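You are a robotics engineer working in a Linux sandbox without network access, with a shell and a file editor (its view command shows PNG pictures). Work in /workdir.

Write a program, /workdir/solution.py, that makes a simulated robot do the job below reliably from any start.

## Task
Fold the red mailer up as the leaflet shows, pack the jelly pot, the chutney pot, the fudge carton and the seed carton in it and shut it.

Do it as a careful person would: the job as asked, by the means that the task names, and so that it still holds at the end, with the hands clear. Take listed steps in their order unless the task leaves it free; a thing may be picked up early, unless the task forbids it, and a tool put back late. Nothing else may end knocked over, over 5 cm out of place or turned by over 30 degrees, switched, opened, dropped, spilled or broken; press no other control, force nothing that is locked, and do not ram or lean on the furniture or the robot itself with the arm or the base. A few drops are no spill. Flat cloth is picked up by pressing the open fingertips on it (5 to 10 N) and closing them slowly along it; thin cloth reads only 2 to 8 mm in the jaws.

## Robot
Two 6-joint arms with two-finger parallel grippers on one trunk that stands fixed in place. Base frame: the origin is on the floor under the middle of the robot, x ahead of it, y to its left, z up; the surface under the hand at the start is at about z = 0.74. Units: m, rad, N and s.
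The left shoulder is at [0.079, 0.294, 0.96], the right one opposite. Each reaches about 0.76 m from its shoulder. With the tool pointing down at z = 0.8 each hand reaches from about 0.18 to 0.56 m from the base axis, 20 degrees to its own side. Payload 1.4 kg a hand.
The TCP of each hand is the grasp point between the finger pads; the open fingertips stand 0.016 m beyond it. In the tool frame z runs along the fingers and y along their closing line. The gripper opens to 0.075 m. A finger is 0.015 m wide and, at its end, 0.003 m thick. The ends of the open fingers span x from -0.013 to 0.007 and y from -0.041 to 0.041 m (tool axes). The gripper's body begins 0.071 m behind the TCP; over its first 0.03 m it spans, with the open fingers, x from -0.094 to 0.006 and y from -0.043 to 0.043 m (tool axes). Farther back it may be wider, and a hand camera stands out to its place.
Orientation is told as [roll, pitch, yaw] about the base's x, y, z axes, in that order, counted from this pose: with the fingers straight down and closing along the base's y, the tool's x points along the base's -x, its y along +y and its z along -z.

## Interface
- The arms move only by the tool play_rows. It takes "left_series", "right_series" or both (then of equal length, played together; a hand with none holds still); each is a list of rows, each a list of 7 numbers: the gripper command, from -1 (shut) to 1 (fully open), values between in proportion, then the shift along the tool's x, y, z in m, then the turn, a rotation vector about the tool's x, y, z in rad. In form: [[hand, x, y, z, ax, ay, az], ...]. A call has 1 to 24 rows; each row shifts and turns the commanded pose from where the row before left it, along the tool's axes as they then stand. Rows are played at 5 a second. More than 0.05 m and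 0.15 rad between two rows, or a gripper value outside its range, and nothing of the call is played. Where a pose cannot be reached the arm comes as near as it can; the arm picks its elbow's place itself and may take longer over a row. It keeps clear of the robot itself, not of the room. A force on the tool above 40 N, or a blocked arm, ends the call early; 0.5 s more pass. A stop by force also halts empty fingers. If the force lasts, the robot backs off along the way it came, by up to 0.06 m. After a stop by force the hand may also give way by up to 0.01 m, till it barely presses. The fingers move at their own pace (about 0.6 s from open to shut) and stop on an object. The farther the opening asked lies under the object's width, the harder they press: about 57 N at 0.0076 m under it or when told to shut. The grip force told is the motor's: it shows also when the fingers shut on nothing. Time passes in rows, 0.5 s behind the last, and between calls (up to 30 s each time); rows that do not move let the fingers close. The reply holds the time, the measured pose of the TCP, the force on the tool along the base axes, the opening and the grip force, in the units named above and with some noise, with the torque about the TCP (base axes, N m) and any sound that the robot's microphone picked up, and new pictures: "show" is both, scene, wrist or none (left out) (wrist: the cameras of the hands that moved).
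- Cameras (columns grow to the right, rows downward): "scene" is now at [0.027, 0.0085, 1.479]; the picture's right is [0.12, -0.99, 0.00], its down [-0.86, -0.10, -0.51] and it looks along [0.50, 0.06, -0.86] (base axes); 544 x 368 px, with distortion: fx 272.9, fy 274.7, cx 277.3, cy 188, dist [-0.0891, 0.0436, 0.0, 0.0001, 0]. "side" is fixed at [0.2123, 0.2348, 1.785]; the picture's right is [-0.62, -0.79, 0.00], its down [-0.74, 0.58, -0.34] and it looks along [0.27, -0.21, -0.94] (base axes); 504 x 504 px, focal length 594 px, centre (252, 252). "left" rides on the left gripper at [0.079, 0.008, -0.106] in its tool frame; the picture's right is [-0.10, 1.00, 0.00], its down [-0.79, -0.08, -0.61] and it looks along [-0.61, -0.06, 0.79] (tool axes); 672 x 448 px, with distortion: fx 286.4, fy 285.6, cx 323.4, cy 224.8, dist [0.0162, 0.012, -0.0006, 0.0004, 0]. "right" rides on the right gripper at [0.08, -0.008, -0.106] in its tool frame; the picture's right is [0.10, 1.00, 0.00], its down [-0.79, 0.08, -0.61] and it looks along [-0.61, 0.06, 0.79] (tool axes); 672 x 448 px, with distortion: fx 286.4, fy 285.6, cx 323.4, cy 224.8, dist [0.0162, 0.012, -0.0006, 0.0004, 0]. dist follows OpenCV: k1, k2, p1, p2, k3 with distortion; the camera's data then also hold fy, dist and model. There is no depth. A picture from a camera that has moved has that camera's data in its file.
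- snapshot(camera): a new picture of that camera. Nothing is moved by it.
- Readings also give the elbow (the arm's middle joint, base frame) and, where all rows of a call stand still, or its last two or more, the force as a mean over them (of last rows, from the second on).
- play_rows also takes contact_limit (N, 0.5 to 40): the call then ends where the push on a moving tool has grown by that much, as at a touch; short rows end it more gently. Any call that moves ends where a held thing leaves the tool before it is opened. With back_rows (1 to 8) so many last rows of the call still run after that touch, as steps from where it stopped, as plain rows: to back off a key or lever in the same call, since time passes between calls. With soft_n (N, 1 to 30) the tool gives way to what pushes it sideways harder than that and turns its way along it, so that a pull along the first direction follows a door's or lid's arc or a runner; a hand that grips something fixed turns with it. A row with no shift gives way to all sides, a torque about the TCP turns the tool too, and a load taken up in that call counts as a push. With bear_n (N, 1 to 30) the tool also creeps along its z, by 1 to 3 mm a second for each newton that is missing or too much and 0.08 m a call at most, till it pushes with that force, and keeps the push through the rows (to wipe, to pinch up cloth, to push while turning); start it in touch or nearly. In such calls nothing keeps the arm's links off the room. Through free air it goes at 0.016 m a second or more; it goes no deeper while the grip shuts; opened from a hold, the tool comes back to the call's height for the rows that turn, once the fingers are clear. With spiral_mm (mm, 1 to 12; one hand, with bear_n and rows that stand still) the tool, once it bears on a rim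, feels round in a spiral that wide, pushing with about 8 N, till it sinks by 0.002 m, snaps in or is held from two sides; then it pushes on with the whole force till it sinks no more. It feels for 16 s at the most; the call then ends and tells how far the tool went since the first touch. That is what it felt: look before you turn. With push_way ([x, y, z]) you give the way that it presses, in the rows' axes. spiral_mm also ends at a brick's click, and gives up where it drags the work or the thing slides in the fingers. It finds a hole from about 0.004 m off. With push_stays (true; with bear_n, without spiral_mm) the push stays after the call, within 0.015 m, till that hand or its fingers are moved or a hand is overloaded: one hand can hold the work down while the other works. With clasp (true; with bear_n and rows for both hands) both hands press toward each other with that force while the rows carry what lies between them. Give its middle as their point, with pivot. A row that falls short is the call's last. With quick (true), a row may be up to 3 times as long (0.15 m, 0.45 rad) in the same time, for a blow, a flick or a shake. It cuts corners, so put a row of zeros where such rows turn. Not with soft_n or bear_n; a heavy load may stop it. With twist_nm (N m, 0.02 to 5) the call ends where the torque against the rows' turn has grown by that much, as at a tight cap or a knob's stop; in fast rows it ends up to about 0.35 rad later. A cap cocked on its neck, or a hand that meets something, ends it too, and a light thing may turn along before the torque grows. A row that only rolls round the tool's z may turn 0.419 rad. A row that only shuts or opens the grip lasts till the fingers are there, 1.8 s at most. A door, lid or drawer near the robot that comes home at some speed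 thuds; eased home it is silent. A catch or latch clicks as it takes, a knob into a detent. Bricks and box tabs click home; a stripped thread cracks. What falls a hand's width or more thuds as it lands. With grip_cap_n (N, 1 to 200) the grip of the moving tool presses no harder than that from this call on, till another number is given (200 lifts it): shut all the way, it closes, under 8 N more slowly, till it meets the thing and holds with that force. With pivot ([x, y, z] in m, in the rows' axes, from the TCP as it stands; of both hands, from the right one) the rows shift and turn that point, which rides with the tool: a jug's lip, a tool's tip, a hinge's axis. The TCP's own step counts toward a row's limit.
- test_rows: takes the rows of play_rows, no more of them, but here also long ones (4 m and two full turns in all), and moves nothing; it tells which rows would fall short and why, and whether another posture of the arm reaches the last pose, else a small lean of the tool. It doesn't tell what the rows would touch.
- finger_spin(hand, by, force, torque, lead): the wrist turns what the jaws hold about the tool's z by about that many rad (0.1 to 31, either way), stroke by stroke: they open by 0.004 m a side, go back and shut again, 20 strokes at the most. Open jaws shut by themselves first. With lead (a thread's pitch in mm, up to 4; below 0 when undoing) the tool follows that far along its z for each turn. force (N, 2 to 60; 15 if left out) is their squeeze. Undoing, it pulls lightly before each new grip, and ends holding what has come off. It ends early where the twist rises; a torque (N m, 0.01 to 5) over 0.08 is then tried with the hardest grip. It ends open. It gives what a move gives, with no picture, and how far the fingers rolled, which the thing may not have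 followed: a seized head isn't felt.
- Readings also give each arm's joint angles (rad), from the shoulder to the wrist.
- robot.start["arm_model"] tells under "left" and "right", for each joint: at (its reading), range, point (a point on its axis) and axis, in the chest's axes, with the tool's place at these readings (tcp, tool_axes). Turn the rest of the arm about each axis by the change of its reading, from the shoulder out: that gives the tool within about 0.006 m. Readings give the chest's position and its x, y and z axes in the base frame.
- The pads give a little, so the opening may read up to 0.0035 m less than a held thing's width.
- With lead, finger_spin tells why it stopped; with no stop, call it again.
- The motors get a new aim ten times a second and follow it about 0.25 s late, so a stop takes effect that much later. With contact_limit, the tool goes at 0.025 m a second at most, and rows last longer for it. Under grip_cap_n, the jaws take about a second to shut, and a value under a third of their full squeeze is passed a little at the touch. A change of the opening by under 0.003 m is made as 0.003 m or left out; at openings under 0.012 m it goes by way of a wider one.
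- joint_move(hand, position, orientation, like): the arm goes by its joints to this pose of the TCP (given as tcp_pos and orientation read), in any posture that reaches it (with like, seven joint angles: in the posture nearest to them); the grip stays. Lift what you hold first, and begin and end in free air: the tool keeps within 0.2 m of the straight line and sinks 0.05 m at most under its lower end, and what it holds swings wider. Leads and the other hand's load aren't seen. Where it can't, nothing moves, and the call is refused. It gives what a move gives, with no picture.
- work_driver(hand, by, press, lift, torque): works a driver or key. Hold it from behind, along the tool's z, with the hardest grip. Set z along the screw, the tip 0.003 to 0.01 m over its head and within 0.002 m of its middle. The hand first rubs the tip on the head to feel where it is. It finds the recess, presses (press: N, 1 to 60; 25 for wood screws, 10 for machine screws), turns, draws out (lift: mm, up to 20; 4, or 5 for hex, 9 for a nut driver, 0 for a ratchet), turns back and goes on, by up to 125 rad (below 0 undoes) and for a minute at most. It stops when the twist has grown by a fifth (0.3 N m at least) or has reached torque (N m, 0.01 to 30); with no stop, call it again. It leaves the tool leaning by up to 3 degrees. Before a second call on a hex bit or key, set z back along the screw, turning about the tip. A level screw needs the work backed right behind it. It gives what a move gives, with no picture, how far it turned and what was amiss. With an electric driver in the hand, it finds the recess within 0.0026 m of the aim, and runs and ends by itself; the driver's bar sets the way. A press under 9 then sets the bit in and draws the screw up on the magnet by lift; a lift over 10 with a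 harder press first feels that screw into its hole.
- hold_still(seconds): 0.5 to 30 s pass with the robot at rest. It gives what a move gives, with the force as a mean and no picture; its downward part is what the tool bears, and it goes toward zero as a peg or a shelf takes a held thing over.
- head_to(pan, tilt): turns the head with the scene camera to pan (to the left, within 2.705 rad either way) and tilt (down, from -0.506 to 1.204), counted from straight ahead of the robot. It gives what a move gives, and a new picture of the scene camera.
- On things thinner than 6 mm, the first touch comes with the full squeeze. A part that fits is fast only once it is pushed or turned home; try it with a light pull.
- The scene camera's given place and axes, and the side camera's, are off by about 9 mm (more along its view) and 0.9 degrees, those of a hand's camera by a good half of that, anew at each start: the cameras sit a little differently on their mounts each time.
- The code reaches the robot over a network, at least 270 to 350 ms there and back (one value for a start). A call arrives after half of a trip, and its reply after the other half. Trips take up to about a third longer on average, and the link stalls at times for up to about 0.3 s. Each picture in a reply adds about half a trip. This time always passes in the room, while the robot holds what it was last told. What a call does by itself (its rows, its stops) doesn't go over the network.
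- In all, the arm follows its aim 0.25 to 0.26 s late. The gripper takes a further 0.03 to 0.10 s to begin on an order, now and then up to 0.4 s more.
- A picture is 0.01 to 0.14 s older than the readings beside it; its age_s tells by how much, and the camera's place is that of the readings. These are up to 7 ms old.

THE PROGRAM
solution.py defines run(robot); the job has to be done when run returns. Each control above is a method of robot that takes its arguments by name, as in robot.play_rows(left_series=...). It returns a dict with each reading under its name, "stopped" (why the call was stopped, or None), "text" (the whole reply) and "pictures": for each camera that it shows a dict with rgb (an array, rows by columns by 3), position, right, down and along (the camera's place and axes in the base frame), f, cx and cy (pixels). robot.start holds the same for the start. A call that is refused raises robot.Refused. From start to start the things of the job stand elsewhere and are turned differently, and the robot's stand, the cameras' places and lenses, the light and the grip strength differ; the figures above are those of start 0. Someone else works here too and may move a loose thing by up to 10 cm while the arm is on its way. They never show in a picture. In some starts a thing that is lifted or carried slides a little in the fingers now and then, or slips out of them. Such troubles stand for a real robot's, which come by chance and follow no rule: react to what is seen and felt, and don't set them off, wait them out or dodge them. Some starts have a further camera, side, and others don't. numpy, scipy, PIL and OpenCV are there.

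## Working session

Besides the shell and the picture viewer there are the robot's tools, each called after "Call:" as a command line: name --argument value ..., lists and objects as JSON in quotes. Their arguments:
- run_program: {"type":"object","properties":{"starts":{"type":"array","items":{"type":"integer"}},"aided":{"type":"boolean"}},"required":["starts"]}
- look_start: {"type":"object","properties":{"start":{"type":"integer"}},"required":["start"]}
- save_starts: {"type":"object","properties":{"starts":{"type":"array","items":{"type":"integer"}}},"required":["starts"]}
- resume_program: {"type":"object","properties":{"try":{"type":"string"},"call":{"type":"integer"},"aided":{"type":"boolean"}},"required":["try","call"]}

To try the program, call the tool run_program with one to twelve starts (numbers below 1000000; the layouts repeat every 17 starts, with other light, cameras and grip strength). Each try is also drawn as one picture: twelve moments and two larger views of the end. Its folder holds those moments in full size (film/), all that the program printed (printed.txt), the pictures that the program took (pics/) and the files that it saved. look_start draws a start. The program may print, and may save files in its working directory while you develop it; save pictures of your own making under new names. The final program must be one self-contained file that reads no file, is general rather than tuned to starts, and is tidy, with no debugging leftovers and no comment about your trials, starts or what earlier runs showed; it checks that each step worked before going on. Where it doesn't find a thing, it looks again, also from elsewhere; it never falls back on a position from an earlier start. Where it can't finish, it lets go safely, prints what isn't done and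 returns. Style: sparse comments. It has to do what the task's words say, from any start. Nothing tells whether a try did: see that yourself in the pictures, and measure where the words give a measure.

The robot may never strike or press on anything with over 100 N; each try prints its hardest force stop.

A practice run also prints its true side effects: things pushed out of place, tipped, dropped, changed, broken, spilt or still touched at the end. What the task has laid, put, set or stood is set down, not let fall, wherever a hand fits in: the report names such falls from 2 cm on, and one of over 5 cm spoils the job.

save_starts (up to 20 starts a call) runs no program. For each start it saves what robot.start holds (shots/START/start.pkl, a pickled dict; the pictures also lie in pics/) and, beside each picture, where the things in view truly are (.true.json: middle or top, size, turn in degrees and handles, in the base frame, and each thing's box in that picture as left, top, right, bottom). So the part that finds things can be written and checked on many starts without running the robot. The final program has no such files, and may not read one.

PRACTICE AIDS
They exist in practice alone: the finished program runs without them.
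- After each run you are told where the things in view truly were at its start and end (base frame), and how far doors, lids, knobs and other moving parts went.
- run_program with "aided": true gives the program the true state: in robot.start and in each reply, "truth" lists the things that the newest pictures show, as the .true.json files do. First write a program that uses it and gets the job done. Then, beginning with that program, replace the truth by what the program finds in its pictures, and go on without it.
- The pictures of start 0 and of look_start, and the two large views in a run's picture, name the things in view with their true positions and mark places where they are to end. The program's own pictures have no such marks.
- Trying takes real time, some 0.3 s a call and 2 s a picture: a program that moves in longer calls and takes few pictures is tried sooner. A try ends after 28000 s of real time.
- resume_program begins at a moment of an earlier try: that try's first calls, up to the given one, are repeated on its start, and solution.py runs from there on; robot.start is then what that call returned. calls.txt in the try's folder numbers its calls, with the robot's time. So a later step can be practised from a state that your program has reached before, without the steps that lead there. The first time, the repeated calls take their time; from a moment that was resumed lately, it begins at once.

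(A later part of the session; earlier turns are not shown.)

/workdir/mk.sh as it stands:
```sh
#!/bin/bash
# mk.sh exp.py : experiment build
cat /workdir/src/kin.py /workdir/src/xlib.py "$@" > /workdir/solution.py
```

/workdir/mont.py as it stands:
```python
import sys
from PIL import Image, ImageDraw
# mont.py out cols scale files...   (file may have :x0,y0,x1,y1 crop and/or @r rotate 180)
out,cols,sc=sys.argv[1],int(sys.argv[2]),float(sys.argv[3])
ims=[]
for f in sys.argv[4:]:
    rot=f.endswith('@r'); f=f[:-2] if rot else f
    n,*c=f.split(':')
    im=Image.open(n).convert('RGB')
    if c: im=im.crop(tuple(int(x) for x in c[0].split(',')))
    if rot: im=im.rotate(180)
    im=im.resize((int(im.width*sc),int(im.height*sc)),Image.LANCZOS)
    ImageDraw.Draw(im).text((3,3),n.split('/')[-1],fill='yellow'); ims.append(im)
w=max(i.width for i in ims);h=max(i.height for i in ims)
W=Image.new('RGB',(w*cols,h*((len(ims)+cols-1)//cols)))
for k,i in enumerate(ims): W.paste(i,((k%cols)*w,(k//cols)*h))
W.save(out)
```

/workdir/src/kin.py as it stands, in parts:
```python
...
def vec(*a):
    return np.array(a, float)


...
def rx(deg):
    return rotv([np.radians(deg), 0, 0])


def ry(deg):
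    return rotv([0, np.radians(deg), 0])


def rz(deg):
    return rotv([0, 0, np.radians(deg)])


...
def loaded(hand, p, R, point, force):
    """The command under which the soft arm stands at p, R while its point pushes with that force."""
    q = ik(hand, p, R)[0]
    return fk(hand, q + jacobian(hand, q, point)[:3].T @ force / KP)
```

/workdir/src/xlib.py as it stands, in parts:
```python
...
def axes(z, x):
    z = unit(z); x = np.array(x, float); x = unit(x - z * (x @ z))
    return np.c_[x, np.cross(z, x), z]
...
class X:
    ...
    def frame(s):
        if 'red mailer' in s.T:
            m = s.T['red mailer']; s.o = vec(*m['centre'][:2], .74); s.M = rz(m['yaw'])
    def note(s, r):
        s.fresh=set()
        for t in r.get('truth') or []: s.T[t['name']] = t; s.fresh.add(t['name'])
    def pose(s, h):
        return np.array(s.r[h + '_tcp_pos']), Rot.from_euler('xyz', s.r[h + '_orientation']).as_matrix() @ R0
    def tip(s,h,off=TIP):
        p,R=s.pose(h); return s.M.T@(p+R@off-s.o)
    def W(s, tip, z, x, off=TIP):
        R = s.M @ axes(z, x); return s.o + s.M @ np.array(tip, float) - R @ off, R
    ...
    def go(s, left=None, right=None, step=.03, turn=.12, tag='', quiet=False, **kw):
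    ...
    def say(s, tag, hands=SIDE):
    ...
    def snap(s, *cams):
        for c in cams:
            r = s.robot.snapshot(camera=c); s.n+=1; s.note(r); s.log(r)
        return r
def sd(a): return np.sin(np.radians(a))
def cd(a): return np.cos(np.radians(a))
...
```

Call:
run_program --starts '[1]' --aided true

```text
start 1: the program ran to its end; ended at 64 s after 17 calls; force stops 1, the hardest at 49 N; side effects: gift mailer front is still touched; picture: runs/017_start1/film.png
truly, at the start (base frame, m): red mailer middle [0.372, 0.095, 0.741], turned -82.0 degrees; jelly pot middle [0.335, 0.402, 0.756], turned 21.0 degrees; red mailer inside top [0.375, 0.096, 0.743], turned -82.0 degrees; chutney pot middle [0.583, 0.347, 0.756], turned 109.0 degrees; fudge carton middle [0.352, -0.206, 0.75], turned -67.0 degrees; seed carton middle [0.467, -0.273, 0.749], turned -97.0 degrees; red mailer right front ear middle [0.304, -0.042, 0.741], turned to -0.0 degrees (shut 90.0, open 0.0); red mailer right wall top middle [0.395, -0.068, 0.741], turned to 0.0 degrees (shut 90.0, open 0.0); red mailer right inner wall middle [0.4, -0.099, 0.741], turned to 0.0 degrees (shut 90.0, open 0.0); red mailer right outer wall middle [0.391, -0.036, 0.741], turned to -0.0 degrees (shut 90.0, open 0.0); red mailer right back ear middle [0.476, -0.017, 0.741], turned to 0.0 degrees (shut 90.0, open 0.0); red mailer front wall middle [0.285, 0.082, 0.741], turned to 0.0 degrees (shut 90.0, open 0.0); red mailer left wall top middle [0.348, 0.258, 0.741], turned to 0.0 degrees (shut 90.0, open 0.0); red mailer left outer wall middle [0.352, 0.226, 0.741], turned to -0.0 degrees (shut 90.0, open 0.0); red mailer left front ear middle [0.267, 0.207,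 0.741], turned to -0.0 degrees (shut 90.0, open 0.0); red mailer left inner wall middle [0.343, 0.29, 0.741], turned to 0.0 degrees (shut 90.0, open 0.0)
truly, at the end (base frame, m): red mailer middle [0.373, 0.095, 0.742], turned -82.0 degrees; jelly pot middle [0.335, 0.402, 0.756], turned 21.0 degrees; red mailer inside top [0.376, 0.096, 0.743], turned -82.0 degrees; chutney pot middle [0.583, 0.347, 0.756], turned 109.0 degrees; fudge carton middle [0.352, -0.206, 0.75], turned -67.0 degrees; seed carton middle [0.467, -0.273, 0.749], turned -97.0 degrees; red mailer front wall middle [0.286, 0.082, 0.741], turned to 0.0 degrees (shut 90.0, open 0.0); red mailer left front ear middle [0.269, 0.207, 0.742], turned to 0.1 degrees (shut 90.0, open 0.0); red mailer left outer wall middle [0.353, 0.226, 0.742], turned to 0.0 degrees (shut 90.0, open 0.0); red mailer right front ear middle [0.305, -0.042, 0.741], turned to -0.0 degrees (shut 90.0, open 0.0); red mailer left wall top middle [0.349, 0.258, 0.742], turned to -0.0 degrees (shut 90.0, open 0.0); red mailer right inner wall middle [0.401, -0.099, 0.742], turned to -0.0 degrees (shut 90.0, open 0.0); red mailer right wall top middle [0.396, -0.068, 0.742], turned to -0.0 degrees (shut 90.0, open 0.0); red mailer right outer wall middle [0.392, -0.036, 0.742], turned to -0.0 degrees (shut 90.0, open 0.0); red mailer left inner wall middle [0.344, 0.29, 0.742], turned to -0.0 degrees (shut 90.0, open 0.0); red mailer left back ear middle [0.44, 0.232, 0.742], turned to 0.0 degrees (shut 90.0, open 0.0)
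truly, parts that move: red mailer right front ear turns from 90 (shut) to 0 (open) degrees: -0 at the start, -0 to -0 on the way, -0 at the end; red mailer right wall top turns from 90 (shut) to 0 (open) degrees: 0 at the start, 0 to 0 on the way, -0 at the end; red mailer right inner wall turns from 90 (shut) to 0 (open) degrees: 0 at the start, 0 to 0 on the way, -0 at the end; red mailer right outer wall turns from 90 (shut) to 0 (open) degrees: -0 at the start, -0 to -0 on the way, -0 at the end; red mailer right back ear turns from 90 (shut) to 0 (open) degrees: 0 at the start, 0 to 0 on the way, 0 at the end; red mailer front wall turns from 90 (shut) to 0 (open) degrees: 0 at the start, 0 to 0 on the way, 0 at the end; red mailer left wall top turns from 90 (shut) to 0 (open) degrees: 0 at the start, 0 to 0 on the way, -0 at the end; red mailer left outer wall turns from 90 (shut) to 0 (open) degrees: -0 at the start, -0 to -0 on the way, 0 at the end
  >> stopped in row 10 (left hand): the force on the tool passed its limit at 49 N (the readings are from after the stop); the commanded pose is now the measured one ['stopped in row 10 (left hand): the force on the tool passed its limit at 49 N (the readings are from after the stop); the commanded pose is now the measured one']
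#3  l[-54 -88   4] F[ 0. -0. -0.] g0 | M[0 0 1] y-82 t0 | 
#5  r[122 -73  12] F[ 0.9 -0.1  0.8] g0 | M[0 1 2] y-82 t0 | 
#6 7 r[123 -76  16] F[-0.1 -0.2 -2. ] g0 | M[0 1 2] y-82 t0 | 
#7 15 r[121 -75  23] F[ 0.4 -0.  -0.2] g0 | M[0 1 2] y-82 t0 | 
#8 22 r[121 -77  26] F[-0.1 -0.3 -0.6] g0 | M[0 1 2] y-82 t0 | 
#9 30 r[120 -78  30] F[-0.3 -0.3 -0.3] g0 | M[0 1 2] y-82 t0 | 
#10 40 r[119 -79  36] F[ 0.  -0.2  0.5] g0 | M[0 1 2] y-82 t0 | 
#11 50 r[117 -80  40] F[-0.1 -0.3  0.2] g0 | M[0 1 2] y-82 t0 | 
#12 60 r[115 -82  43] F[-0.2 -0.2 -0.3] g0 | M[0 1 2] y-82 t0 | 
#13 75 r[111 -82  49] F[ 0.5 -0.1  2.2] g0 | M[0 1 2] y-82 t0 | 
#14  r[205 -85  91] F[ 0.3 -0.2  1.2] g0 | M[0 1 2] y-82 t0 | 
#14 wait | M[0 1 2] y-82 t0 | 
#14 wait | M[0 1 2] y-82 t0 | 
#14 wait | M[0 1 2] y-82 t0 |
```

```bash
cd /workdir
cat > exp/e11.py <<'E'
def run(robot):
    x=X(robot); W=x.W
    x.go(left=[W((-.25,0,.2),(0,0,-1),(0,-1,0))],right=[W((.25,0,.2),(0,0,-1),(0,-1,0))],show='scene',quiet=True)
    Z,Xx=(sd(25),0,-cd(25)),(0,-1,0)
    x.go(left=[(*W((-.07,0,.1),Z,Xx),-1),W((-.07,0,.025),Z,Xx)],quiet=True)
    x.go(left=[W((-.07,0,-.04),Z,Xx)],step=.008)
    x.frame()
    gap=.05; g=gap/.0375-1
    def P(f,u,v,z,tilt,roll,yaw):
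        R=rz(yaw)@rx(-roll)@ry(tilt)@axes((0,0,-1),(-1,0,0))
        return W((u,v,z),R[:,2],R[:,0],vec(.005,f*(gap/2+.0015),.016))
    def tips(): print('     A',np.round(x.tip('right',vec(.005,gap/2+.0015,.016))*1e3),'B',np.round(x.tip('right',vec(.005,-gap/2-.0015,.016))*1e3))
    V=.015
    x.go(right=[(*P(1,.233,V,.08,0,5,8),g),P(1,.233,V,.015,0,5,8)],quiet=True)
    x.go(right=[P(1,.233,V,-.003,0,5,8)],step=.005); tips()
    x.go(right=[P(1,.2,V,-.003,0,5,8)],step=.005,show='wrist'); tips()
    x.go(right=[P(1,.195,V,.008,0,-2,12)],step=.003,turn=.04); tips()
    x.go(right=[P(1,.195,V,.022,0,-20,12)],step=.003,turn=.04,show='wrist'); tips()
    x.go(right=[P(1,.195,V,.022,10,-20,-15)],step=.004,turn=.05,show='wrist'); tips()
    x.go(right=[P(-1,.2,V-.05,.003,25,-20,-35)],step=.004,turn=.06,show='wrist'); tips()
    x.go(right=[P(-1,.2,V-.05,.005,30,0,-35),P(-1,.2,V-.05,.005,30,0,0)],step=.004,turn=.06,show='both'); tips()
    for u,z,a in ((.18,.012,30),(.16,.02,30),(.14,.028,30),(.12,.035,25),(.1,.04,20)):
        x.go(right=[P(-1,u,V-.05,z,a,0,0)],step=.005,show='both'); tips()
    x.go(right=[P(-1,.25,V-.05,.04,20,0,0)],step=.01,show='both')
    for t in (2,10):
        x.r=robot.hold_still(seconds=t); x.note(x.r); x.say('wait',[])
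E
./mk.sh exp/e11.py
```

```text
(no output)
```

Call:
run_program --starts '[9]' --aided true

```text
start 9: the program ran to its end; ended at 58 s after 19 calls; force stops 0; side effects: gift mailer is still touched; picture: runs/018_start9/film.png
truly, at the start (base frame, m): red mailer middle [0.377, -0.114, 0.741], turned -80.0 degrees; jelly pot middle [0.328, 0.328, 0.756], turned -15.0 degrees; red mailer inside top [0.381, -0.114, 0.743], turned -80.0 degrees; chutney pot middle [0.538, 0.393, 0.756], turned 62.0 degrees; fudge carton middle [0.326, -0.467, 0.75], turned 87.0 degrees; seed carton middle [0.398, -0.538, 0.749], turned -38.0 degrees; red mailer left front ear middle [0.27, -0.005, 0.741], turned to -0.0 degrees (shut 90.0, open 0.0); red mailer left wall top middle [0.349, 0.048, 0.741], turned to 0.0 degrees (shut 90.0, open 0.0); red mailer left inner wall middle [0.343, 0.079, 0.741], turned to 0.0 degrees (shut 90.0, open 0.0); red mailer left outer wall middle [0.354, 0.016, 0.741], turned to -0.0 degrees (shut 90.0, open 0.0); red mailer front wall middle [0.291, -0.13, 0.741], turned to 0.0 degrees (shut 90.0, open 0.0); red mailer left back ear middle [0.441, 0.025, 0.741], turned to 0.0 degrees (shut 90.0, open 0.0); red mailer right front ear middle [0.314, -0.253, 0.741], turned to -0.0 degrees (shut 90.0, open 0.0); red mailer right outer wall middle [0.4, -0.245, 0.741], turned to -0.0 degrees (shut 90.0, open 0.0); red mailer right wall top middle [0.406, -0.277, 0.741], turned to 0.0 degrees (shut 90.0, open 0.0); red mailer right inner wall middle [0.412, -0.308, 0.741], turned to 0.0 degrees (shut 90.0, open 0.0)
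truly, at the end (base frame, m): red mailer middle [0.386, -0.122, 0.741], turned -78.0 degrees; jelly pot middle [0.328, 0.328, 0.756], turned -15.0 degrees; red mailer inside top [0.39, -0.121, 0.743], turned -78.0 degrees; chutney pot middle [0.538, 0.393, 0.756], turned 62.0 degrees; fudge carton middle [0.34, -0.473, 0.75], turned 90.0 degrees; seed carton middle [0.398, -0.538, 0.749], turned -38.0 degrees; red mailer left outer wall middle [0.359, 0.007, 0.742], turned to 0.5 degrees (shut 90.0, open 0.0); red mailer right inner wall middle [0.422, -0.291, 0.802], turned to 18.1 degrees (shut 90.0, open 0.0); red mailer left wall top middle [0.353, 0.039, 0.742], turned to -0.0 degrees (shut 90.0, open 0.0); red mailer left front ear middle [0.276, -0.017, 0.742], turned to 0.0 degrees (shut 90.0, open 0.0); red mailer left back ear middle [0.446, 0.019, 0.742], turned to 0.0 degrees (shut 90.0, open 0.0); red mailer front wall middle [0.301, -0.14, 0.742], turned to 0.2 degrees (shut 90.0, open 0.0); red mailer back wall middle [0.473, -0.104, 0.741], turned to 0.0 degrees (shut 90.0, open 0.0); red mailer right wall top middle [0.418, -0.274, 0.776], turned to 6.3 degrees (shut 90.0, open 0.0); red mailer left inner wall middle [0.346, 0.07, 0.742], turned to -0.0 degrees (shut 90.0, open 0.0); red mailer right outer wall middle [0.413, -0.247, 0.757], turned to 33.2 degrees (shut 90.0, open 0.0)
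truly, parts that move: red mailer left front ear turns from 90 (shut) to 0 (open) degrees: -0 at the start, -0 to -0 on the way, 0 at the end; red mailer left wall top turns from 90 (shut) to 0 (open) degrees: 0 at the start, 0 to 0 on the way, -0 at the end; red mailer left inner wall turns from 90 (shut) to 0 (open) degrees: 0 at the start, 0 to 0 on the way, -0 at the end; red mailer left outer wall turns from 90 (shut) to 0 (open) degrees: -0 at the start, -0 to 0.6 on the way, 0.5 at the end; red mailer front wall turns from 90 (shut) to 0 (open) degrees: 0 at the start, 0 to 0.2 on the way, 0.2 at the end; red mailer left back ear turns from 90 (shut) to 0 (open) degrees: 0 at the start, 0 to 0 on the way, 0 at the end; red mailer right front ear turns from 90 (shut) to 0 (open) degrees: -0 at the start, -0 to 0.2 on the way, 0.2 at the end; red mailer right outer wall turns from 90 (shut) to 0 (open) degrees: -0 at the start, -0 to 59.1 on the way, 33.2 at the end
#3  l[-54   8  -4] F[-4.3 -0.2  9.9] g0 | M[14  4  1] y-80 t0 | 
#5  r[242  -7   5] F[ 0.3 -0.1  3.5] g50 | M[0 0 1] y-80 t0 | 
     A [233.  19.   3.] B [240. -33.   7.]
#6  r[232  -8   0] F[ 3.9 -0.6  4.6] g50 | M[0 0 1] y-80 t0 | 
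     A [224.  18.  -2.] B [230. -35.   2.]
#7  r[233  -7   4] F[ 5.3 -0.9  1.2] g50 | M[0 0 1] y-80 t0 | row=2 rwt=1 riw=1
     A [224.  19.   3.] B [233. -34.   3.]
#8  r[231  -2  11] F[ 4.3 -0.4 -1.2] g50 | M[0 1 1] y-79 t0 | row=6 rwt=6 riw=6
     A [221.  21.  19.] B [231. -28.   2.]
#9  r[238  -1  12] F[ 7.5 -2.5  1.4] g50 | M[-1  2  1] y-79 t0 | row=2 rwt=5 riw=5
     A [239.  24.  23.] B [227. -23.   2.]
#10  r[244  -5  16] F[ 3.4  0.9 -1.7] g50 | M[-1  2  1] y-79 t0 | row=5 rwt=6 riw=6
     A [253.  17.  29.] B [225. -22.   7.]
#11  r[223  -3   2] F[4.2 0.1 1.6] g50 | M[-1  2  1] y-79 t0 | row=3 rwt=5 riw=5
     A [219.  23.   5.] B [218. -30.   3.]
#12  r[222  -2   2] F[ 9.8 -2.1  5.6] g50 | M[-1  2  1] y-79 t0 | row=1 rwt=7 riw=7
     A [217.  24.   5.] B [217. -29.   2.]
#13  r[217   2  10] F[13.4 -2.9  7.6] g50 | M[-2  3  1] y-78 t0 | rwt=11 riw=12
     A [212.  29.  14.] B [213. -24.  10.]
#14  r[167   6  25] F[ 5.2 -0.   0.8] g50 | M[-5  5  1] y-78 t0 | low=1 row=18 rwt=13 riw=36
     A [162.  32.  28.] B [163. -21.  25.]
#15  r[164   6  29] F[ 9.9 -1.1  5.3] g50 | M[-5  5  1] y-78 t0 | low=1 row=21 rwt=14 riw=37
     A [159.  33.  33.] B [159. -20.  29.]
#16  r[132   9  42] F[ 7.3 -0.6  4.8] g50 | M[-6  5  1] y-78 t0 | low=1 row=59 rwt=8 riw=18
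     A [128.  35.  45.] B [128. -18.  42.]
#17  r[252  -6  42] F[-0.9  0.6 -0.9] g50 | M[-4  4  1] y-78 t0 | row=33 rwt=6 riw=18
#17 wait | M[-4  4  1] y-78 t0 | row=33 rwt=6 riw=18
#17 wait | M[-4  4  1] y-78 t0 | row=33 rwt=6 riw=18
```

```bash
cd /workdir
ls runs/018_start9/pics runs/018_start9/film; python3 mont.py tmp/m.png 3 0.75 $(ls runs/018_start9/pics/*right.png | sed -n 2,13p)
```

```text
runs/018_start9/film:
00_0s.png
01_2s.png
02_13s.png
03_19s.png
04_25s.png
05_29s.png
06_34s.png
07_36s.png
08_38s.png
09_40s.png
10_58s.png
11_58s.png

runs/018_start9/pics:
000_left.json
000_left.png
000_right.json
000_right.png
000_scene.json
000_scene.png
000_side.json
000_side.png
001_scene.json
001_scene.png
008_right.json
008_right.png
010_right.json
010_right.png
012_right.json
012_right.png
013_right.json
013_right.png
015_right.json
015_right.png
015_scene.json
015_scene.png
016_right.json
016_right.png
016_scene.json
016_scene.png
017_right.json
017_right.png
017_scene.json
017_scene.png
018_right.json
018_right.png
018_scene.json
018_scene.png
019_right.json
019_right.png
019_scene.json
019_scene.png
020_right.json
020_right.png
020_scene.json
020_scene.png
021_right.json
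021_right.png
021_scene.json
021_scene.png
```

View /workdir/tmp/m.png

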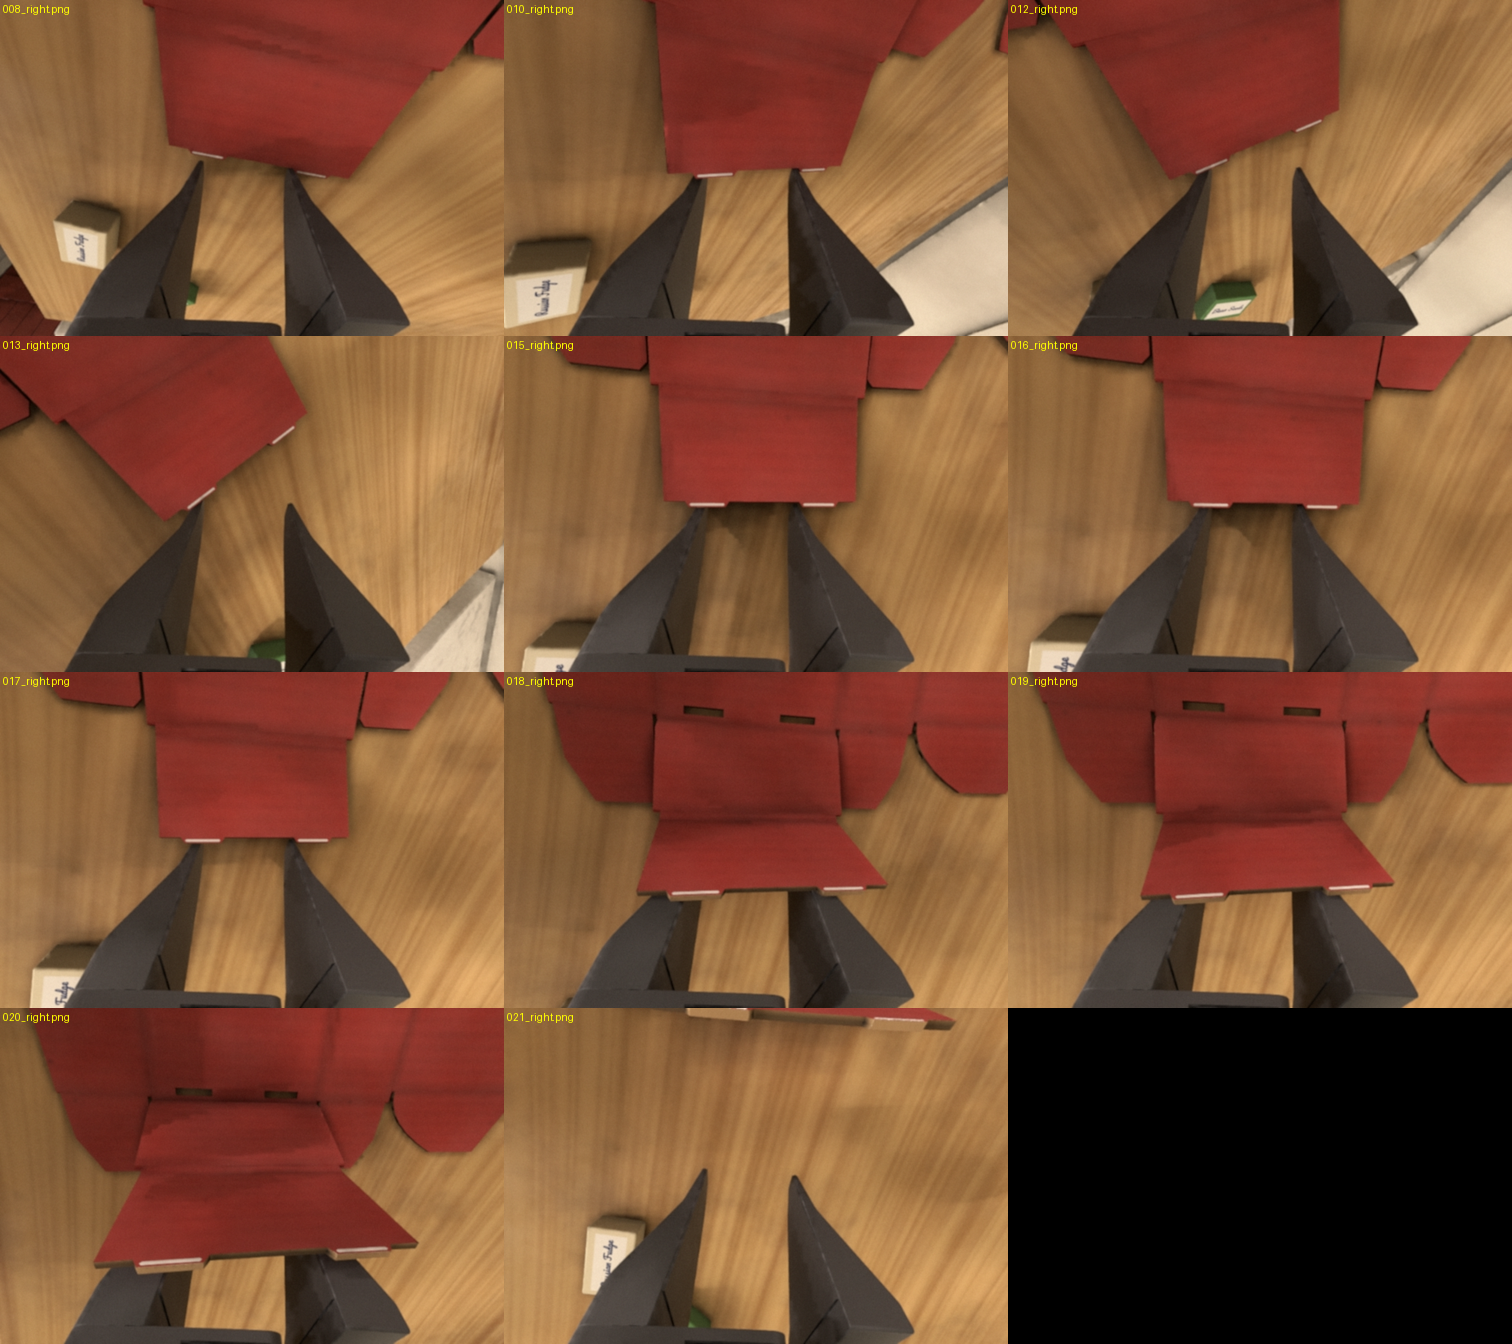

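```bash
cd /workdir
for f in exp/e3.py exp/e4.py exp/e5.py; do echo == $f; cat $f; done; for r in runs/00[5-9]*; do echo == $r; grep -v '>>' $r/printed.txt | cut -c1-150 | head -16; done; sed -n 1,75p src/track.py
```

```text
== exp/e3.py
def run(robot):
    x=X(robot); W=x.W
    x.go(left=[W((-.25,0,.2),(0,0,-1),(0,-1,0))],right=[W((.3,0,.15),(0,0,-1),(0,-1,0))],show='scene',quiet=True)
    Z,Xx=(0,0,-1),(0,-1,0)
    x.go(left=[W((0,0.0,.1),Z,Xx),W((0,0.0,.025),Z,Xx)],quiet=True,show='wrist')
    x.go(left=[WF(x,'left',(0,0,0),Z,Xx,(0,0,-8))],step=.008)
    x.go(left=[WF(x,'left',(0,0.05,0),Z,Xx,(0,3,-8))],step=.008,show='wrist')
    x.go(left=[W((0,0.05,.08),Z,Xx)],show='wrist'); x.frame(); print(x.o)
    Z,Xx=(sd(30),0,-cd(30)),(0,-1,0)
    x.go(left=[(*W((-.02,0.04,.1),Z,Xx),-1),W((-.02,0.04,.025),Z,Xx)],quiet=True,show='wrist')
    x.go(left=[WF(x,'left',(-.02,0.04,0),Z,Xx,(0,0,-18))],step=.008,show='wrist')
    def P(th,r,tilt,u=.025,dz=0,F=(0,0,0)): return WF(x,'right',(u,-.059-r*cd(th),.0015+r*sd(th)+dz),(0,sd(tilt),-cd(tilt)),(1,0,0),F)
    x.go(right=[(*P(0,.07,15,dz=.1),-1),P(0,.07,15,dz=.02)],quiet=True,show='wrist')
    x.go(right=[P(0,.07,15,dz=0,F=(0,0,-3))],step=.005)
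    x.go(right=[P(0,.06,15,dz=0,F=(0,4,-2))],step=.005,show='wrist')
    x.go(right=[P(10,.06,15,F=(0,4,2))],step=.003,show='wrist')
    x.go(right=[P(25,.06,20,F=(0,3,2))],step=.003,show='wrist')
    x.go(right=[P(50,.055,30,F=(0,1,2))],step=.003,show='wrist')
    x.go(right=[P(45,.04,30)],step=.005,show='both')
    x.go(left=[W((-.02,0.04,.03),Z,Xx),W((-.09,0.04,.03),Z,Xx),WF(x,'left',(-.09,0.04,0),Z,Xx,(0,0,-18))],step=.008,show='wrist')
    for th in (60,90,110,130,150,170):
        x.go(right=[P(t,.04,max(0,min(30,150-t))) for t in range(40,th+1,10)],step=.01,tag=f'to{th}',quiet=True)
        x.go(right=[x.cmd['right']]*3,show='wrist',tag=f'to{th}')
        x.go(right=[P(t,.04,max(0,min(30,150-t))) for t in range(th,39,-10)]+[P(20,.05,30)],step=.01,quiet=True)
        x.go(right=[x.cmd['right']]*10,show='wrist',tag='back')
    robot.hold_still(seconds=20)
    x.go(right=[x.cmd['right']]*10,show='both')
== exp/e4.py
import re,pickle
def run(robot):
    x=X(robot); x.o=vec(0,0,.74); x.M=np.eye(3); W=x.W
    x.go(left=[W((.3,.45,.2),(0,0,-1),(-1,0,0))],right=[W((.4,-.2,.1),(0,0,-1),(-1,0,0))],quiet=True)
    data=[]
    def test(h,way,tag):
        p,R=x.cmd[h]; rr=[]
        for p1,R1 in way:
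            rr.append([float(v) for v in (x.g[h],*(R.T@(p1-p)),*logr(R.T@R1))]); p,R=p1,R1
        t=robot.test_rows(**{h+'_series':rr})['text']
        m=re.search(r'row (\d+): ([^;]*); short by ([\d.]+) m and ([\d.]+)',t)
        if m and int(m[1])==len(way):
            d=unit(way[-1][0]-way[-2][0]); p=way[-1][0]-d*float(m[3]); R=way[-1][1]
            print(tag,np.round(p+R@TIP,3),m[2][-22:],m[4]); data.append((tag,h,p,R,m[2],x.cmd['left'],x.g.copy()))
        else: print(tag,t[:150])
    x.go(right=[(*x.cmd['right'],-1)],quiet=True)
    for name,xx in (('camback',(-1,0,0)),('camright',(0,-1,0))):
        for tilt in (0,15,30,50):
            for z in (0,.06):
                Z=(sd(tilt),0,-cd(tilt))
                test('right',[W((.45,-.05,z),Z,xx),W((.1,-.05,z),Z,xx)],f'{name} t{tilt} z{z}')
    x.go(left=[(*W((.38,.05,.1),(0,0,-1),(-1,0,0)),-1)],quiet=True)
    for tl in (0,20,40):
      for nl,xl in (('camback',(-1,0,0)),('camout',(0,1,0))):
        x.go(right=[W((.38,-.25,.1),(0,0,-1),(-1,0,0))],left=[W((.38,.0,.1),(0,-sd(tl),-cd(tl)),xl)],quiet=True)
        Z=(0,sd(tl),-cd(tl)); xx=(xl[0],-xl[1],0)
        test('right',[W((.38,-.25,.1),Z,xx),W((.38,.05,.1),Z,xx)],f'hands {nl} t{tl}')
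    pickle.dump(data,open('coll.pkl','wb'))
== exp/e5.py
def run(robot):
    x=X(robot); W=x.W
    x.go(left=[W((-.25,0,.2),(0,0,-1),(0,-1,0))],right=[W((.3,0,.15),(0,0,-1),(0,-1,0))],show='scene',quiet=True)
    Z,Xx=(0,0,-1),(0,-1,0)
    x.go(left=[W((0,0.03,.1),Z,Xx),W((0,0.03,.025),Z,Xx)],quiet=True)
    for dz,dv in ((-.004,.04),(-.008,-.04),(-.016,.05),(-.03,-.06),(-.006,.04)):
        x.frame()
        x.go(left=[W((0,0.03,.02),Z,Xx)],quiet=True)
        x.go(left=[W((0,0.03,dz),Z,Xx)],step=.008,tag=f'press{dz}')
        x.go(left=[W((0,0.03+dv/2,dz),Z,Xx)],step=.005)
        x.go(left=[W((0,0.03+dv,dz),Z,Xx)],step=.005)
        x.go(left=[W((0,0.03+dv,.03),Z,Xx)],show='wrist',quiet=True)
    x.frame(); print(x.o)
    Z,Xx=(sd(30),0,-cd(30)),(0,-1,0)
    x.go(left=[(*W((0,0.04,.1),Z,Xx),-1),W((0,0.04,.025),Z,Xx)],quiet=True)
    x.go(left=[W((0,0.04,-.02),Z,Xx)],step=.008)
    def P(th,r,tilt,u=.025,dz=0): return W((u,-.059-r*cd(th),.0015+r*sd(th)+dz),(0,sd(tilt),-cd(tilt)),(1,0,0))
    x.go(right=[(*P(0,.07,15,dz=.1),-1),P(0,.07,15,dz=.02)],quiet=True)
    x.go(right=[P(0,.07,15,dz=-.005)],step=.005)
    x.go(right=[P(0,.045,15,dz=-.003)],step=.005)
    x.go(right=[P(0,.045,15,dz=.02)],step=.005,show='both')
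    x.go(right=[P(30,.045,25,dz=.005),P(45,.045,30)],step=.005,show='both')
== runs/005_start1
#3  l: tip[-89.3  44.4  -1.8] e[ 0.5  4.2 14. ] F[-2.9 -2.   7.2] gap0.0 | M[ 1. -0.  1.] y-82.0 t0 | 
#5  r: tip[  48.1 -128.4   51.2] e[-1.7  0.6 54.6] F[-1.5  1.   1.2] gap0.0 | M[ 1. -0.  1.] y-82.0 t0 | 
#6  r: tip[  48.7 -103.7   51.2] e[-1.1  0.2 52.6] F[ 3.6 -2.   0.6] gap0.0 | M[ 1. -0.  1.] y-82.0 t0 | 
#7  r: tip[  53.4 -106.1   64. ] e[ 3.2 -2.  42.5] F[ 0.4 -0.1 -2. ] gap0.0 | M[ 1. -0.  1.] y-82.0 t0 | 
#8  r: tip[ 51.8 -91.7  79. ] e[ 1.7 -0.7 45.8] F[-5.5  2.7 -3.2] gap0.0 | M[ 1. -0.  1.] y-82.0 t0 | 
#9 to60 r: tip[ 53.  -84.2  82.1] e[ 2.9 -2.6 41.8] F[-0.   0.4 -1.2] gap0.0 | M[ 1. -0.  1.] y-82.0 t0 | 
#10  r: tip[ 51.6 -83.5  84.4] e[ 1.6 -1.9 44. ] F[ 0.8 -0.5 -1.4] gap0.0 | M[ 1. -0.  1.] y-82.0 t0 | 
#11 back r: tip[  48.3 -113.2   73.8] e[-1.6 11.6 48.4] F[-2.1  0.3 -1.3] gap0.0 | M[ 1. -0.  1.] y-82.0 t0 | 
#12  r: tip[  48.4 -113.4   73.7] e[-1.5 11.5 48.3] F[-1.9  1.2 -0.8] gap0.0 | M[ 1. -0.  1.] y-82.0 t0 | 
#14 to90 r: tip[ 51.8 -48.8  98. ] e[ 1.8 10.1 51.4] F[ 3.5 -2.8 -0.4] gap0.0 | M[ 1. -0.  1.] y-82.0 t0 | 
#15  r: tip[ 51.7 -48.8  98.2] e[ 1.7 10.1 51.6] F[ 1.4 -1.1  0.1] gap0.0 | M[ 2. -0.  1.] y-82.0 t0 | 
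#16 back r: tip[  49.6 -112.9   72.6] e[-0.4 12.  47.3] F[-3.4  1.5 -2.3] gap0.0 | M[ 2. -0.  1.] y-82.0 t0 | 
#17  r: tip[  49.7 -113.1   72.6] e[-0.3 11.8 47.3] F[-2.8  1.4 -1.6] gap0.0 | M[ 2. -0.  1.] y-82.0 t0 | 
#19 to110 r: tip[ 50.2 -33.2  99.2] e[ 0.2 10.2 55.4] F[ 3.4 -2.8 -0.2] gap0.0 | M[ 2. -0.  1.] y-82.0 t0 | 
#20  r: tip[ 50.2 -33.   99.3] e[ 0.2 10.4 55.5] F[ 2.7 -2.6  0.2] gap0.0 | M[ 2. -0.  1.] y-82.0 t0 | 
#21 back r: tip[  48.9 -112.9   73. ] e[-1.1 12.  47.6] F[ 0.2  1.3 -0.2] gap0.0 | M[ 2. -0.  1.] y-82.0 t0 | 
== runs/006_start1
camback t0 z0 [ 0.172 -0.05   0.74 ]  meet the robot's body 0.0
camback t0 z0.06 [ 0.172 -0.05   0.8  ]  meet the robot's body 0.0
camback t15 z0 [ 0.299 -0.05   0.74 ]  meet the robot's body 0.0
camback t15 z0.06 [ 0.188 -0.05   0.8  ]  meet the robot's body 0.0
camback t30 z0 [ 0.325 -0.05   0.74 ]  meet the robot's body 0.0
camback t30 z0.06 [ 0.205 -0.05   0.8  ]  meet the robot's body 0.0
camback t50 z0 [ 0.306 -0.05   0.74 ]  meet the robot's body 0.0
camback t50 z0.06 [ 0.335 -0.05   0.8  ]  meet the robot's body 0.0
camright t0 z0 [ 0.206 -0.05   0.74 ]  meet the robot's body 0.0
camright t0 z0.06 [ 0.18 -0.05  0.8 ]  meet the robot's body 0.0
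camright t15 z0 [ 0.23 -0.05  0.74]  meet the robot's body 0.0
camright t15 z0.06 [ 0.2  -0.05  0.8 ]  meet the robot's body 0.0
camright t30 z0 [ 0.261 -0.05   0.74 ]  meet the robot's body 0.0
camright t30 z0.06 [ 0.245 -0.05   0.8  ]  meet the robot's body 0.0
camright t50 z0 [ 0.338 -0.05   0.74 ]  meet the robot's body 0.0
camright t50 z0.06 [ 0.272 -0.05   0.8  ]  meet the robot's body 0.0
== runs/007_start1
#3  l: tip[ 3.9 32.5  3.2] e[ 3.6  2.3 15.2] F[-1.2 -0.6  5.8] gap75.1 | M[0. 0. 1.] y-82.0 t0 | 
#4  l: tip[-7.1 16.2  2.9] e[ -6.9 -13.   14.9] F[-6.  -9.2  5.4] gap75.1 | M[-17. -32.   1.] y-83.0 t0 | 
#5  l: tip[-0.7 29.2 72.5] e[-0.7 -0.6 -7.5] F[-0.2 -0.4 -1.4] gap75.1 | M[-17. -31.   2.] y-83.0 t0 | 
[0.389 0.087 0.74 ]
#7  l: tip[-87.6  43.6  -1.4] e[ 2.2  3.4 14.4] F[-1.9 -2.1  6.7] gap0.0 | M[2. 1. 1.] y-83.0 t0 | 
#9  r: tip[  46.  -129.     2.6] e[-3.8 -0.1  6. ] F[-0.8 -0.6  2.7] gap0.0 | M[2. 1. 1.] y-83.0 t0 | 
#10  r: tip[  48.7 -115.7    2.4] e[ -1.2 -11.3   3.9] F[ 2.  -4.8  4.4] gap0.0 | M[3. 4. 1.] y-82.0 t0 | 
#11  r: tip[  51.4 -108.3   15.2] e[ 1.3 -4.  -6.3] F[ 1.  -1.2 -1.3] gap0.0 | M[6. 7. 1.] y-79.0 t0 | 
#12  r: tip[ 52.  -91.8  27.6] e[ 1.9 -0.7 -5.6] F[-3.   2.5 -1.8] gap0.0 | M[6. 7. 1.] y-79.0 t0 | 
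#14 to60 r: tip[ 52.9 -84.7  32.4] e[ 2.7 -3.  -8. ] F[-0.  -0.3 -2.2] gap0.0 | M[6. 7. 1.] y-79.0 t0 | 
#16 back r: tip[  51.4 -116.1   18.6] e[ 1.3 -0.5 -3.3] F[-1.9  1.2 -0.7] gap0.0 | M[6. 7. 1.] y-79.0 t0 | 
#19 to90 r: tip[ 49.8 -59.3  46.1] e[-0.2 -0.4 -0.5] F[ 1.3 -1.2 -0.1] gap0.0 | M[6. 7. 1.] y-79.0 t0 | 
#21 back r: tip[  50.4 -115.7   19.5] e[ 0.3 -0.2 -2.4] F[-1.9  1.3 -0.8] gap0.0 | M[6. 7. 1.] y-79.0 t0 | 
#24 to110 r: tip[ 48.8 -44.   45.9] e[-1.1 -0.5  2.1] F[ 1.9 -1.9  0.6] gap0.0 | M[6. 7. 1.] y-79.0 t0 | 
#26 back r: tip[  50.3 -115.7   19. ] e[ 0.3 -0.2 -2.9] F[-1.7  1.4 -0.6] gap0.0 | M[6. 7. 1.] y-79.0 t0 | 
#29 to130 r: tip[ 47.8 -28.7  39.4] e[-2.1  1.2  3.4] F[ 2.6 -3.3  0.3] gap0.0 | M[6. 7. 1.] y-79.0 t0 | 
== runs/008_start1
#4 press-0.004 l: tip[ 4.1 31.4  3.6] e[3.9 1.3 7.6] F[ 0.1 -0.8  3.5] gap75.1 | M[0. 0. 1.] y-82.0 t0 | 
#5  l: tip[ 1.6 42.9  3.2] e[ 1.6 -6.8  7.2] F[-2.1 -4.6  2. ] gap75.1 | M[-2.  3.  1.] y-82.0 t0 | 
#6  l: tip[ 1.4 64.3  3.6] e[ 1.4 -5.5  7.6] F[-2.8 -4.6  3.2] gap75.1 | M[-3. 12.  2.] y-83.0 t0 | 
#9 press-0.008 l: tip[ 3.  35.6  3.2] e[ 2.7  5.3 11.2] F[-1.1 -1.8  6.4] gap75.1 | M[0. 0. 1.] y-83.0 t0 | 
#10  l: tip[ 4.3 33.6  4.2] e[ 4.  22.5 12.2] F[0.4 5.9 5. ] gap75.1 | M[0. 0. 1.] y-83.0 t0 | 
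#11  l: tip[ 6.5 18.5  4.6] e[ 6.1 27.  12.5] F[2.4 6.4 5.3] gap75.1 | M[  3. -11.   1.] y-83.0 t0 | 
#14 press-0.016 l: tip[ 2.8 33.9  2.6] e[ 2.7  3.6 18.6] F[ 0.8 -0.3  8.3] gap75.1 | M[0. 0. 1.] y-83.0 t0 | 
#15  l: tip[ 1.1 35.4  2.2] e[  1.2 -18.7  18.2] F[-0.5 -7.4  7.5] gap74.7 | M[0. 0. 1.] y-83.0 t0 | 
#16  l: tip[-0.2 56.9  2.3] e[ -0.  -21.9  18.2] F[-2.9 -6.1  7.1] gap75.1 | M[-2. 15.  2.] y-83.0 t0 | 
#19 press-0.03 l: tip[ 2.8 34.5  2.1] e[ 2.6  4.3 32.1] F[-2.3 -4.1 13.8] gap75.1 | M[0. 0. 1.] y-84.0 t0 | 
#20  l: tip[ 4.4 33.2  3.3] e[ 4.  31.6 33.2] F[-0.2  5.6 15.3] gap75.1 | M[0. 0. 1.] y-84.0 t0 | 
#21  l: tip[ 5.  30.9  4.1] e[ 4.7 57.7 33.8] F[-2.3  7.6 14.8] gap75.1 | M[0. 0. 1.] y-84.0 t0 | 
#24 press-0.006 l: tip[ 2.8 33.   3.3] e[2.7 2.8 9.3] F[ 0.3 -0.2  2.9] gap75.1 | M[0. 0. 1.] y-83.0 t0 | 
#25  l: tip[ 1.6 41.5  3.4] e[ 1.6 -8.1  9.4] F[-3.2 -7.   2.9] gap75.1 | M[-1.  3.  2.] y-83.0 t0 | 
#26  l: tip[ 1.5 60.4  3.3] e[ 1.5 -9.1  9.3] F[-2.6 -6.7  2.3] gap75.1 | M[-2. 13.  2.] y-85.0 t0 | 
[0.392 0.103 0.74 ]
== runs/009_start1
#3  l: tip[ 3.9 33.   3.3] e[ 3.7  2.8 19.3] F[ 0.8 -0.2  8.5] gap75.1 | M[0. 0. 1.] y-82.0 t0 | 
#4  l: tip[-0.  90.5  2.4] e[  0.1 -18.4  18.4] F[ -5.4 -10.4   5.8] gap75.1 | M[-4. 36.  2.] y-83.0 t0 | 
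#5  l: tip[-2.  88.3 71.4] e[-2.  -1.4 -8.6] F[-1.7 -1.  -2.5] gap75.1 | M[-5. 37.  2.] y-84.0 t0 | 
[0.408 0.105 0.74 ]
#7  l: tip[ 4.6 52.6 -1. ] e[ 4.1  2.6 23.7] F[-3.4 -4.2  8.5] gap0.0 | M[ 2. -0.  2.] y-84.0 t0 | 
#9  r: tip[  21.  -129.2    3. ] e[-3.7 -0.2  6.4] F[ 0.9 -0.3  2.8] gap0.0 | M[ 2. -0.  2.] y-84.0 t0 | 
#10  r: tip[  22.3 -117.4    3. ] e[ -2.6 -17.8   4.6] F[ 3.3 -6.3  2.5] gap0.0 | M[3. 2. 2.] y-84.0 t0 | 
#11  r: tip[  23.6 -113.5    2.9] e[ -1.5 -28.2   4.6] F[ 4.  -8.5  4.7] gap0.0 | M[4. 5. 2.] y-84.0 t0 | 
#12  r: tip[  28.9 -105.7    6.2] e[  3.7 -20.6 -15.1] F[ 2.7 -4.2 -1.6] gap0.0 | M[ 7. 12.  2.] y-82.0 t0 | fw=1
#13  r: tip[ 26.5 -85.9  26.3] e[ 1.5 -1.  -5.7] F[-3.8  1.  -2. ] gap0.0 | M[ 7. 13.  1.] y-82.0 t0 | fw=1
#15 to60 r: tip[ 27.  -83.6  27.5] e[ 1.9 -4.4 -8.5] F[-0.3 -0.3 -1.9] gap0.0 | M[ 8. 13.  1.] y-82.0 t0 | fw=1
#17 back r: tip[  27.1 -106.7   14.1] e[ 2.  -0.5 -4.4] F[-2.5  1.5 -1.1] gap0.0 | M[ 8. 13.  1.] y-82.0 t0 | fw=1
#20 to90 r: tip[ 25.2 -60.1  41.4] e[ 0.2 -1.2 -0.2] F[ 2.5 -1.6  0. ] gap0.0 | M[ 8. 13.  1.] y-82.0 t0 | fw=1
#22 back r: tip[  25.6 -107.3   15. ] e[ 0.6 -1.1 -3.5] F[-2.7  1.5 -0.8] gap0.0 | M[ 8. 13.  1.] y-82.0 t0 | fw=1
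#25 to110 r: tip[ 24.6 -46.3  42.7] e[-0.3 -1.2  3.6] F[ 4.  -2.8  0.6] gap0.0 | M[ 8. 13.  1.] y-82.0 t0 | fw=1
#27 back r: tip[  25.6 -106.    15.4] e[ 0.4  0.2 -3.1] F[-2.5  1.2 -0.9] gap0.0 | M[ 8. 13.  1.] y-82.0 t0 | fw=1


def finger_apex(view, guess):
    """The top of a grey finger's outline near a pixel, or None."""
    x0, y0 = int(guess[0]) - 45, int(guess[1]) - 45
    c = view.img[y0:y0 + 105, x0:x0 + 90]
    tint = np.log((c[..., 0] + 6) / (c[..., 2] + 6))
    grey = cv2.morphologyEx((tint < .36).astype(np.uint8), cv2.MORPH_OPEN, np.ones((2, 2)))
    _, lab = cv2.connectedComponents(grey)
    ids, count = np.unique(lab[-1][lab[-1] > 0], return_counts=True)
    if not len(ids):
        return None
    body = lab == ids[count.argmax()]
    top = np.flatnonzero(body.any(1))[0]
    if top < 8 or top > 85 or not 2 < body[top + 6].sum() < 16 or not 9 < body[top + 18].sum() < 32:
        return None
    mid = int(np.flatnonzero(body[top + 2]).mean())
    if not 12 <= mid <= 77:
        return None
    warm = (c[..., 0] - c[..., 2])[top - 7:top + 9, mid - 12:mid + 13]
    around = warm[~(cv2.dilate(body.astype(np.uint8), np.ones((5, 5)))[top - 7:top + 9, mid - 12:mid + 13] > 0)]
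    back, core = np.median(around), np.percentile(warm[11:], 8)
    if back - core < 20 or np.percentile(around, 5) < core + .55 * (back - core):
        return None
    fine = cv2.resize(warm, None, fx=8, fy=8, interpolation=cv2.INTER_CUBIC) < (back + core) / 2
    rows = np.flatnonzero(fine.sum(1) >= 16)
    if not len(rows):
        return None
    xs = np.nonzero(fine[rows[0]:rows[0] + 24])[1]
    return vec(x0 + mid - 12 + (xs.mean() + .5) / 8 - .5, y0 + top - 7 + rows[0] / 8 - .5)


def camera_shift(view, p, R, gap):
    """How far the hand camera truly sits from its told place (tool axes), from the two open fingertips."""
    tips = np.array([p + R @ (APEX + vec(0, s * (gap / 2 + APEX_SIDE), 0)) for s in (-1, 1)])
    px = [finger_apex(view, g) for g in view.project(tips)]
    if px[0] is None or px[1] is None:
        return None
    A, b = np.zeros((3, 3)), np.zeros(3)
    for d, t in zip(view.rays(px) @ view.R.T, tips):
        N = np.eye(3) - np.outer(unit(d), unit(d))
        A, b = A + N, b + N @ t
    shift = R.T @ (np.linalg.solve(A, b) - view.p)
    return shift if np.linalg.norm(shift) < .025 else None


APEX, APEX_SIDE = vec(.004, 0, .016), .0016


def hand_hulls(p, R, gap):
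    """Convex pieces that cover a gripper with its camera."""
    out = []
    for s in (-1, 1):
        rings = [[(x, s * (gap / 2 + y), z) for x in xs for y in (0, thick)] for xs, thick, z in
                 (((.005, -.005), .003, .016), ((.006, -.028), .008, -.008), ((.006, -.075), .028, -.06))]
        out += [rings[0] + rings[1], rings[1] + rings[2]]
    wide = max(.045, gap / 2 + .028)
    for xs, ys, zs in (((-.1, .008), (-wide, wide), (-.092, -.056)), ((-.075, -.013), (-.031, .031), (-.2, -.09)),
                       ((.07, .105), (-.022, .022), (-.135, -.1)), ((-.02, .08), (-.012, .012), (-.14, -.118))):
        out.append([(x, y, z) for x in xs for y in ys for z in zs])
    return [p + np.array(h) @ R.T for h in out]


def arm_hulls(hand, q):
    links = fk(hand, q, True)[2]
    ball = np.array([(x, y, z) for x in (-1, 0, 1) for y in (-1, 0, 1) for z in (-1, 0, 1) if x or y or z], float)
    ball /= np.linalg.norm(ball, axis=1, keepdims=True)
    return [np.r_[links[i][0] + ball * r, links[i + 1][0] + ball * r] for i, r in ((1, .06), (2, .065), (3, .058))]


def cover(view, hulls, grow):
    mask = np.zeros((view.h, view.w), np.uint8)
    for h in hulls:
        Q = (h - view.p) @ view.R
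        Q = Q[Q[:, 2] > .02]
```

```bash
cd /workdir; cat runs/018_start9/calls.txt | cut -c1-110 | tail -5; cat > exp/e12.py <<'E'
def run(robot):
    x=X(robot); W=x.W
    x.snap('scene'); x.frame(); x.say('start')
    Z,Xx=(sd(25),0,-cd(25)),(0,-1,0)
    p,R=x.pose('left')
    x.go(left=[(p+vec(0,0,.04),R,-1)],quiet=True); x.snap('scene'); x.frame()
    Z=(sd(40),0,-cd(40))
    x.go(left=[W((-.01,0,.04),Z,Xx),W((-.01,0,.015),Z,Xx)],quiet=True)
    x.go(left=[W((-.03,0,-.045),Z,Xx)],step=.008); x.frame()
    def P(th,r=.045,a=None):
        a=max(10,min(60,110-th)) if a is None else a
        return W((.103+r*cd(th)+.004*sd(th),0,r*sd(th)-.004*cd(th)),(-sd(a),0,-cd(a)),Xx)
    x.go(right=[(*W((.26,0,.1),(0,0,-1),Xx),-1),W((.26,0,.03),(-sd(65),0,-cd(65)),Xx),P(20,.07,68),P(25,.05,68)],step=.015,show='scene')
    def ang(): return [x.T['red mailer right '+k]['now'] for k in ('outer wall','wall top','inner wall')]
    last=25
    for th in (70,100,125,150,175):
        x.go(right=[P(t) for t in range(last,th+1,5)]+[P(th)]*3,step=.006,turn=.1,show='scene',tag=f'to{th}'); a=ang()
        last=max(25,int(a[0])//5*5-50)
        x.go(right=[P(t) for t in range(th,last-1,-10)]+[P(last)]*3,step=.01,quiet=True)
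        print(a,'->',ang())
E
./mk.sh exp/e12.py
```

```text
15 37.9 s play_rows
16 40.1 s play_rows
17 44.2 s play_rows
18 47.4 s hold_still
19 58.2 s hold_still
```

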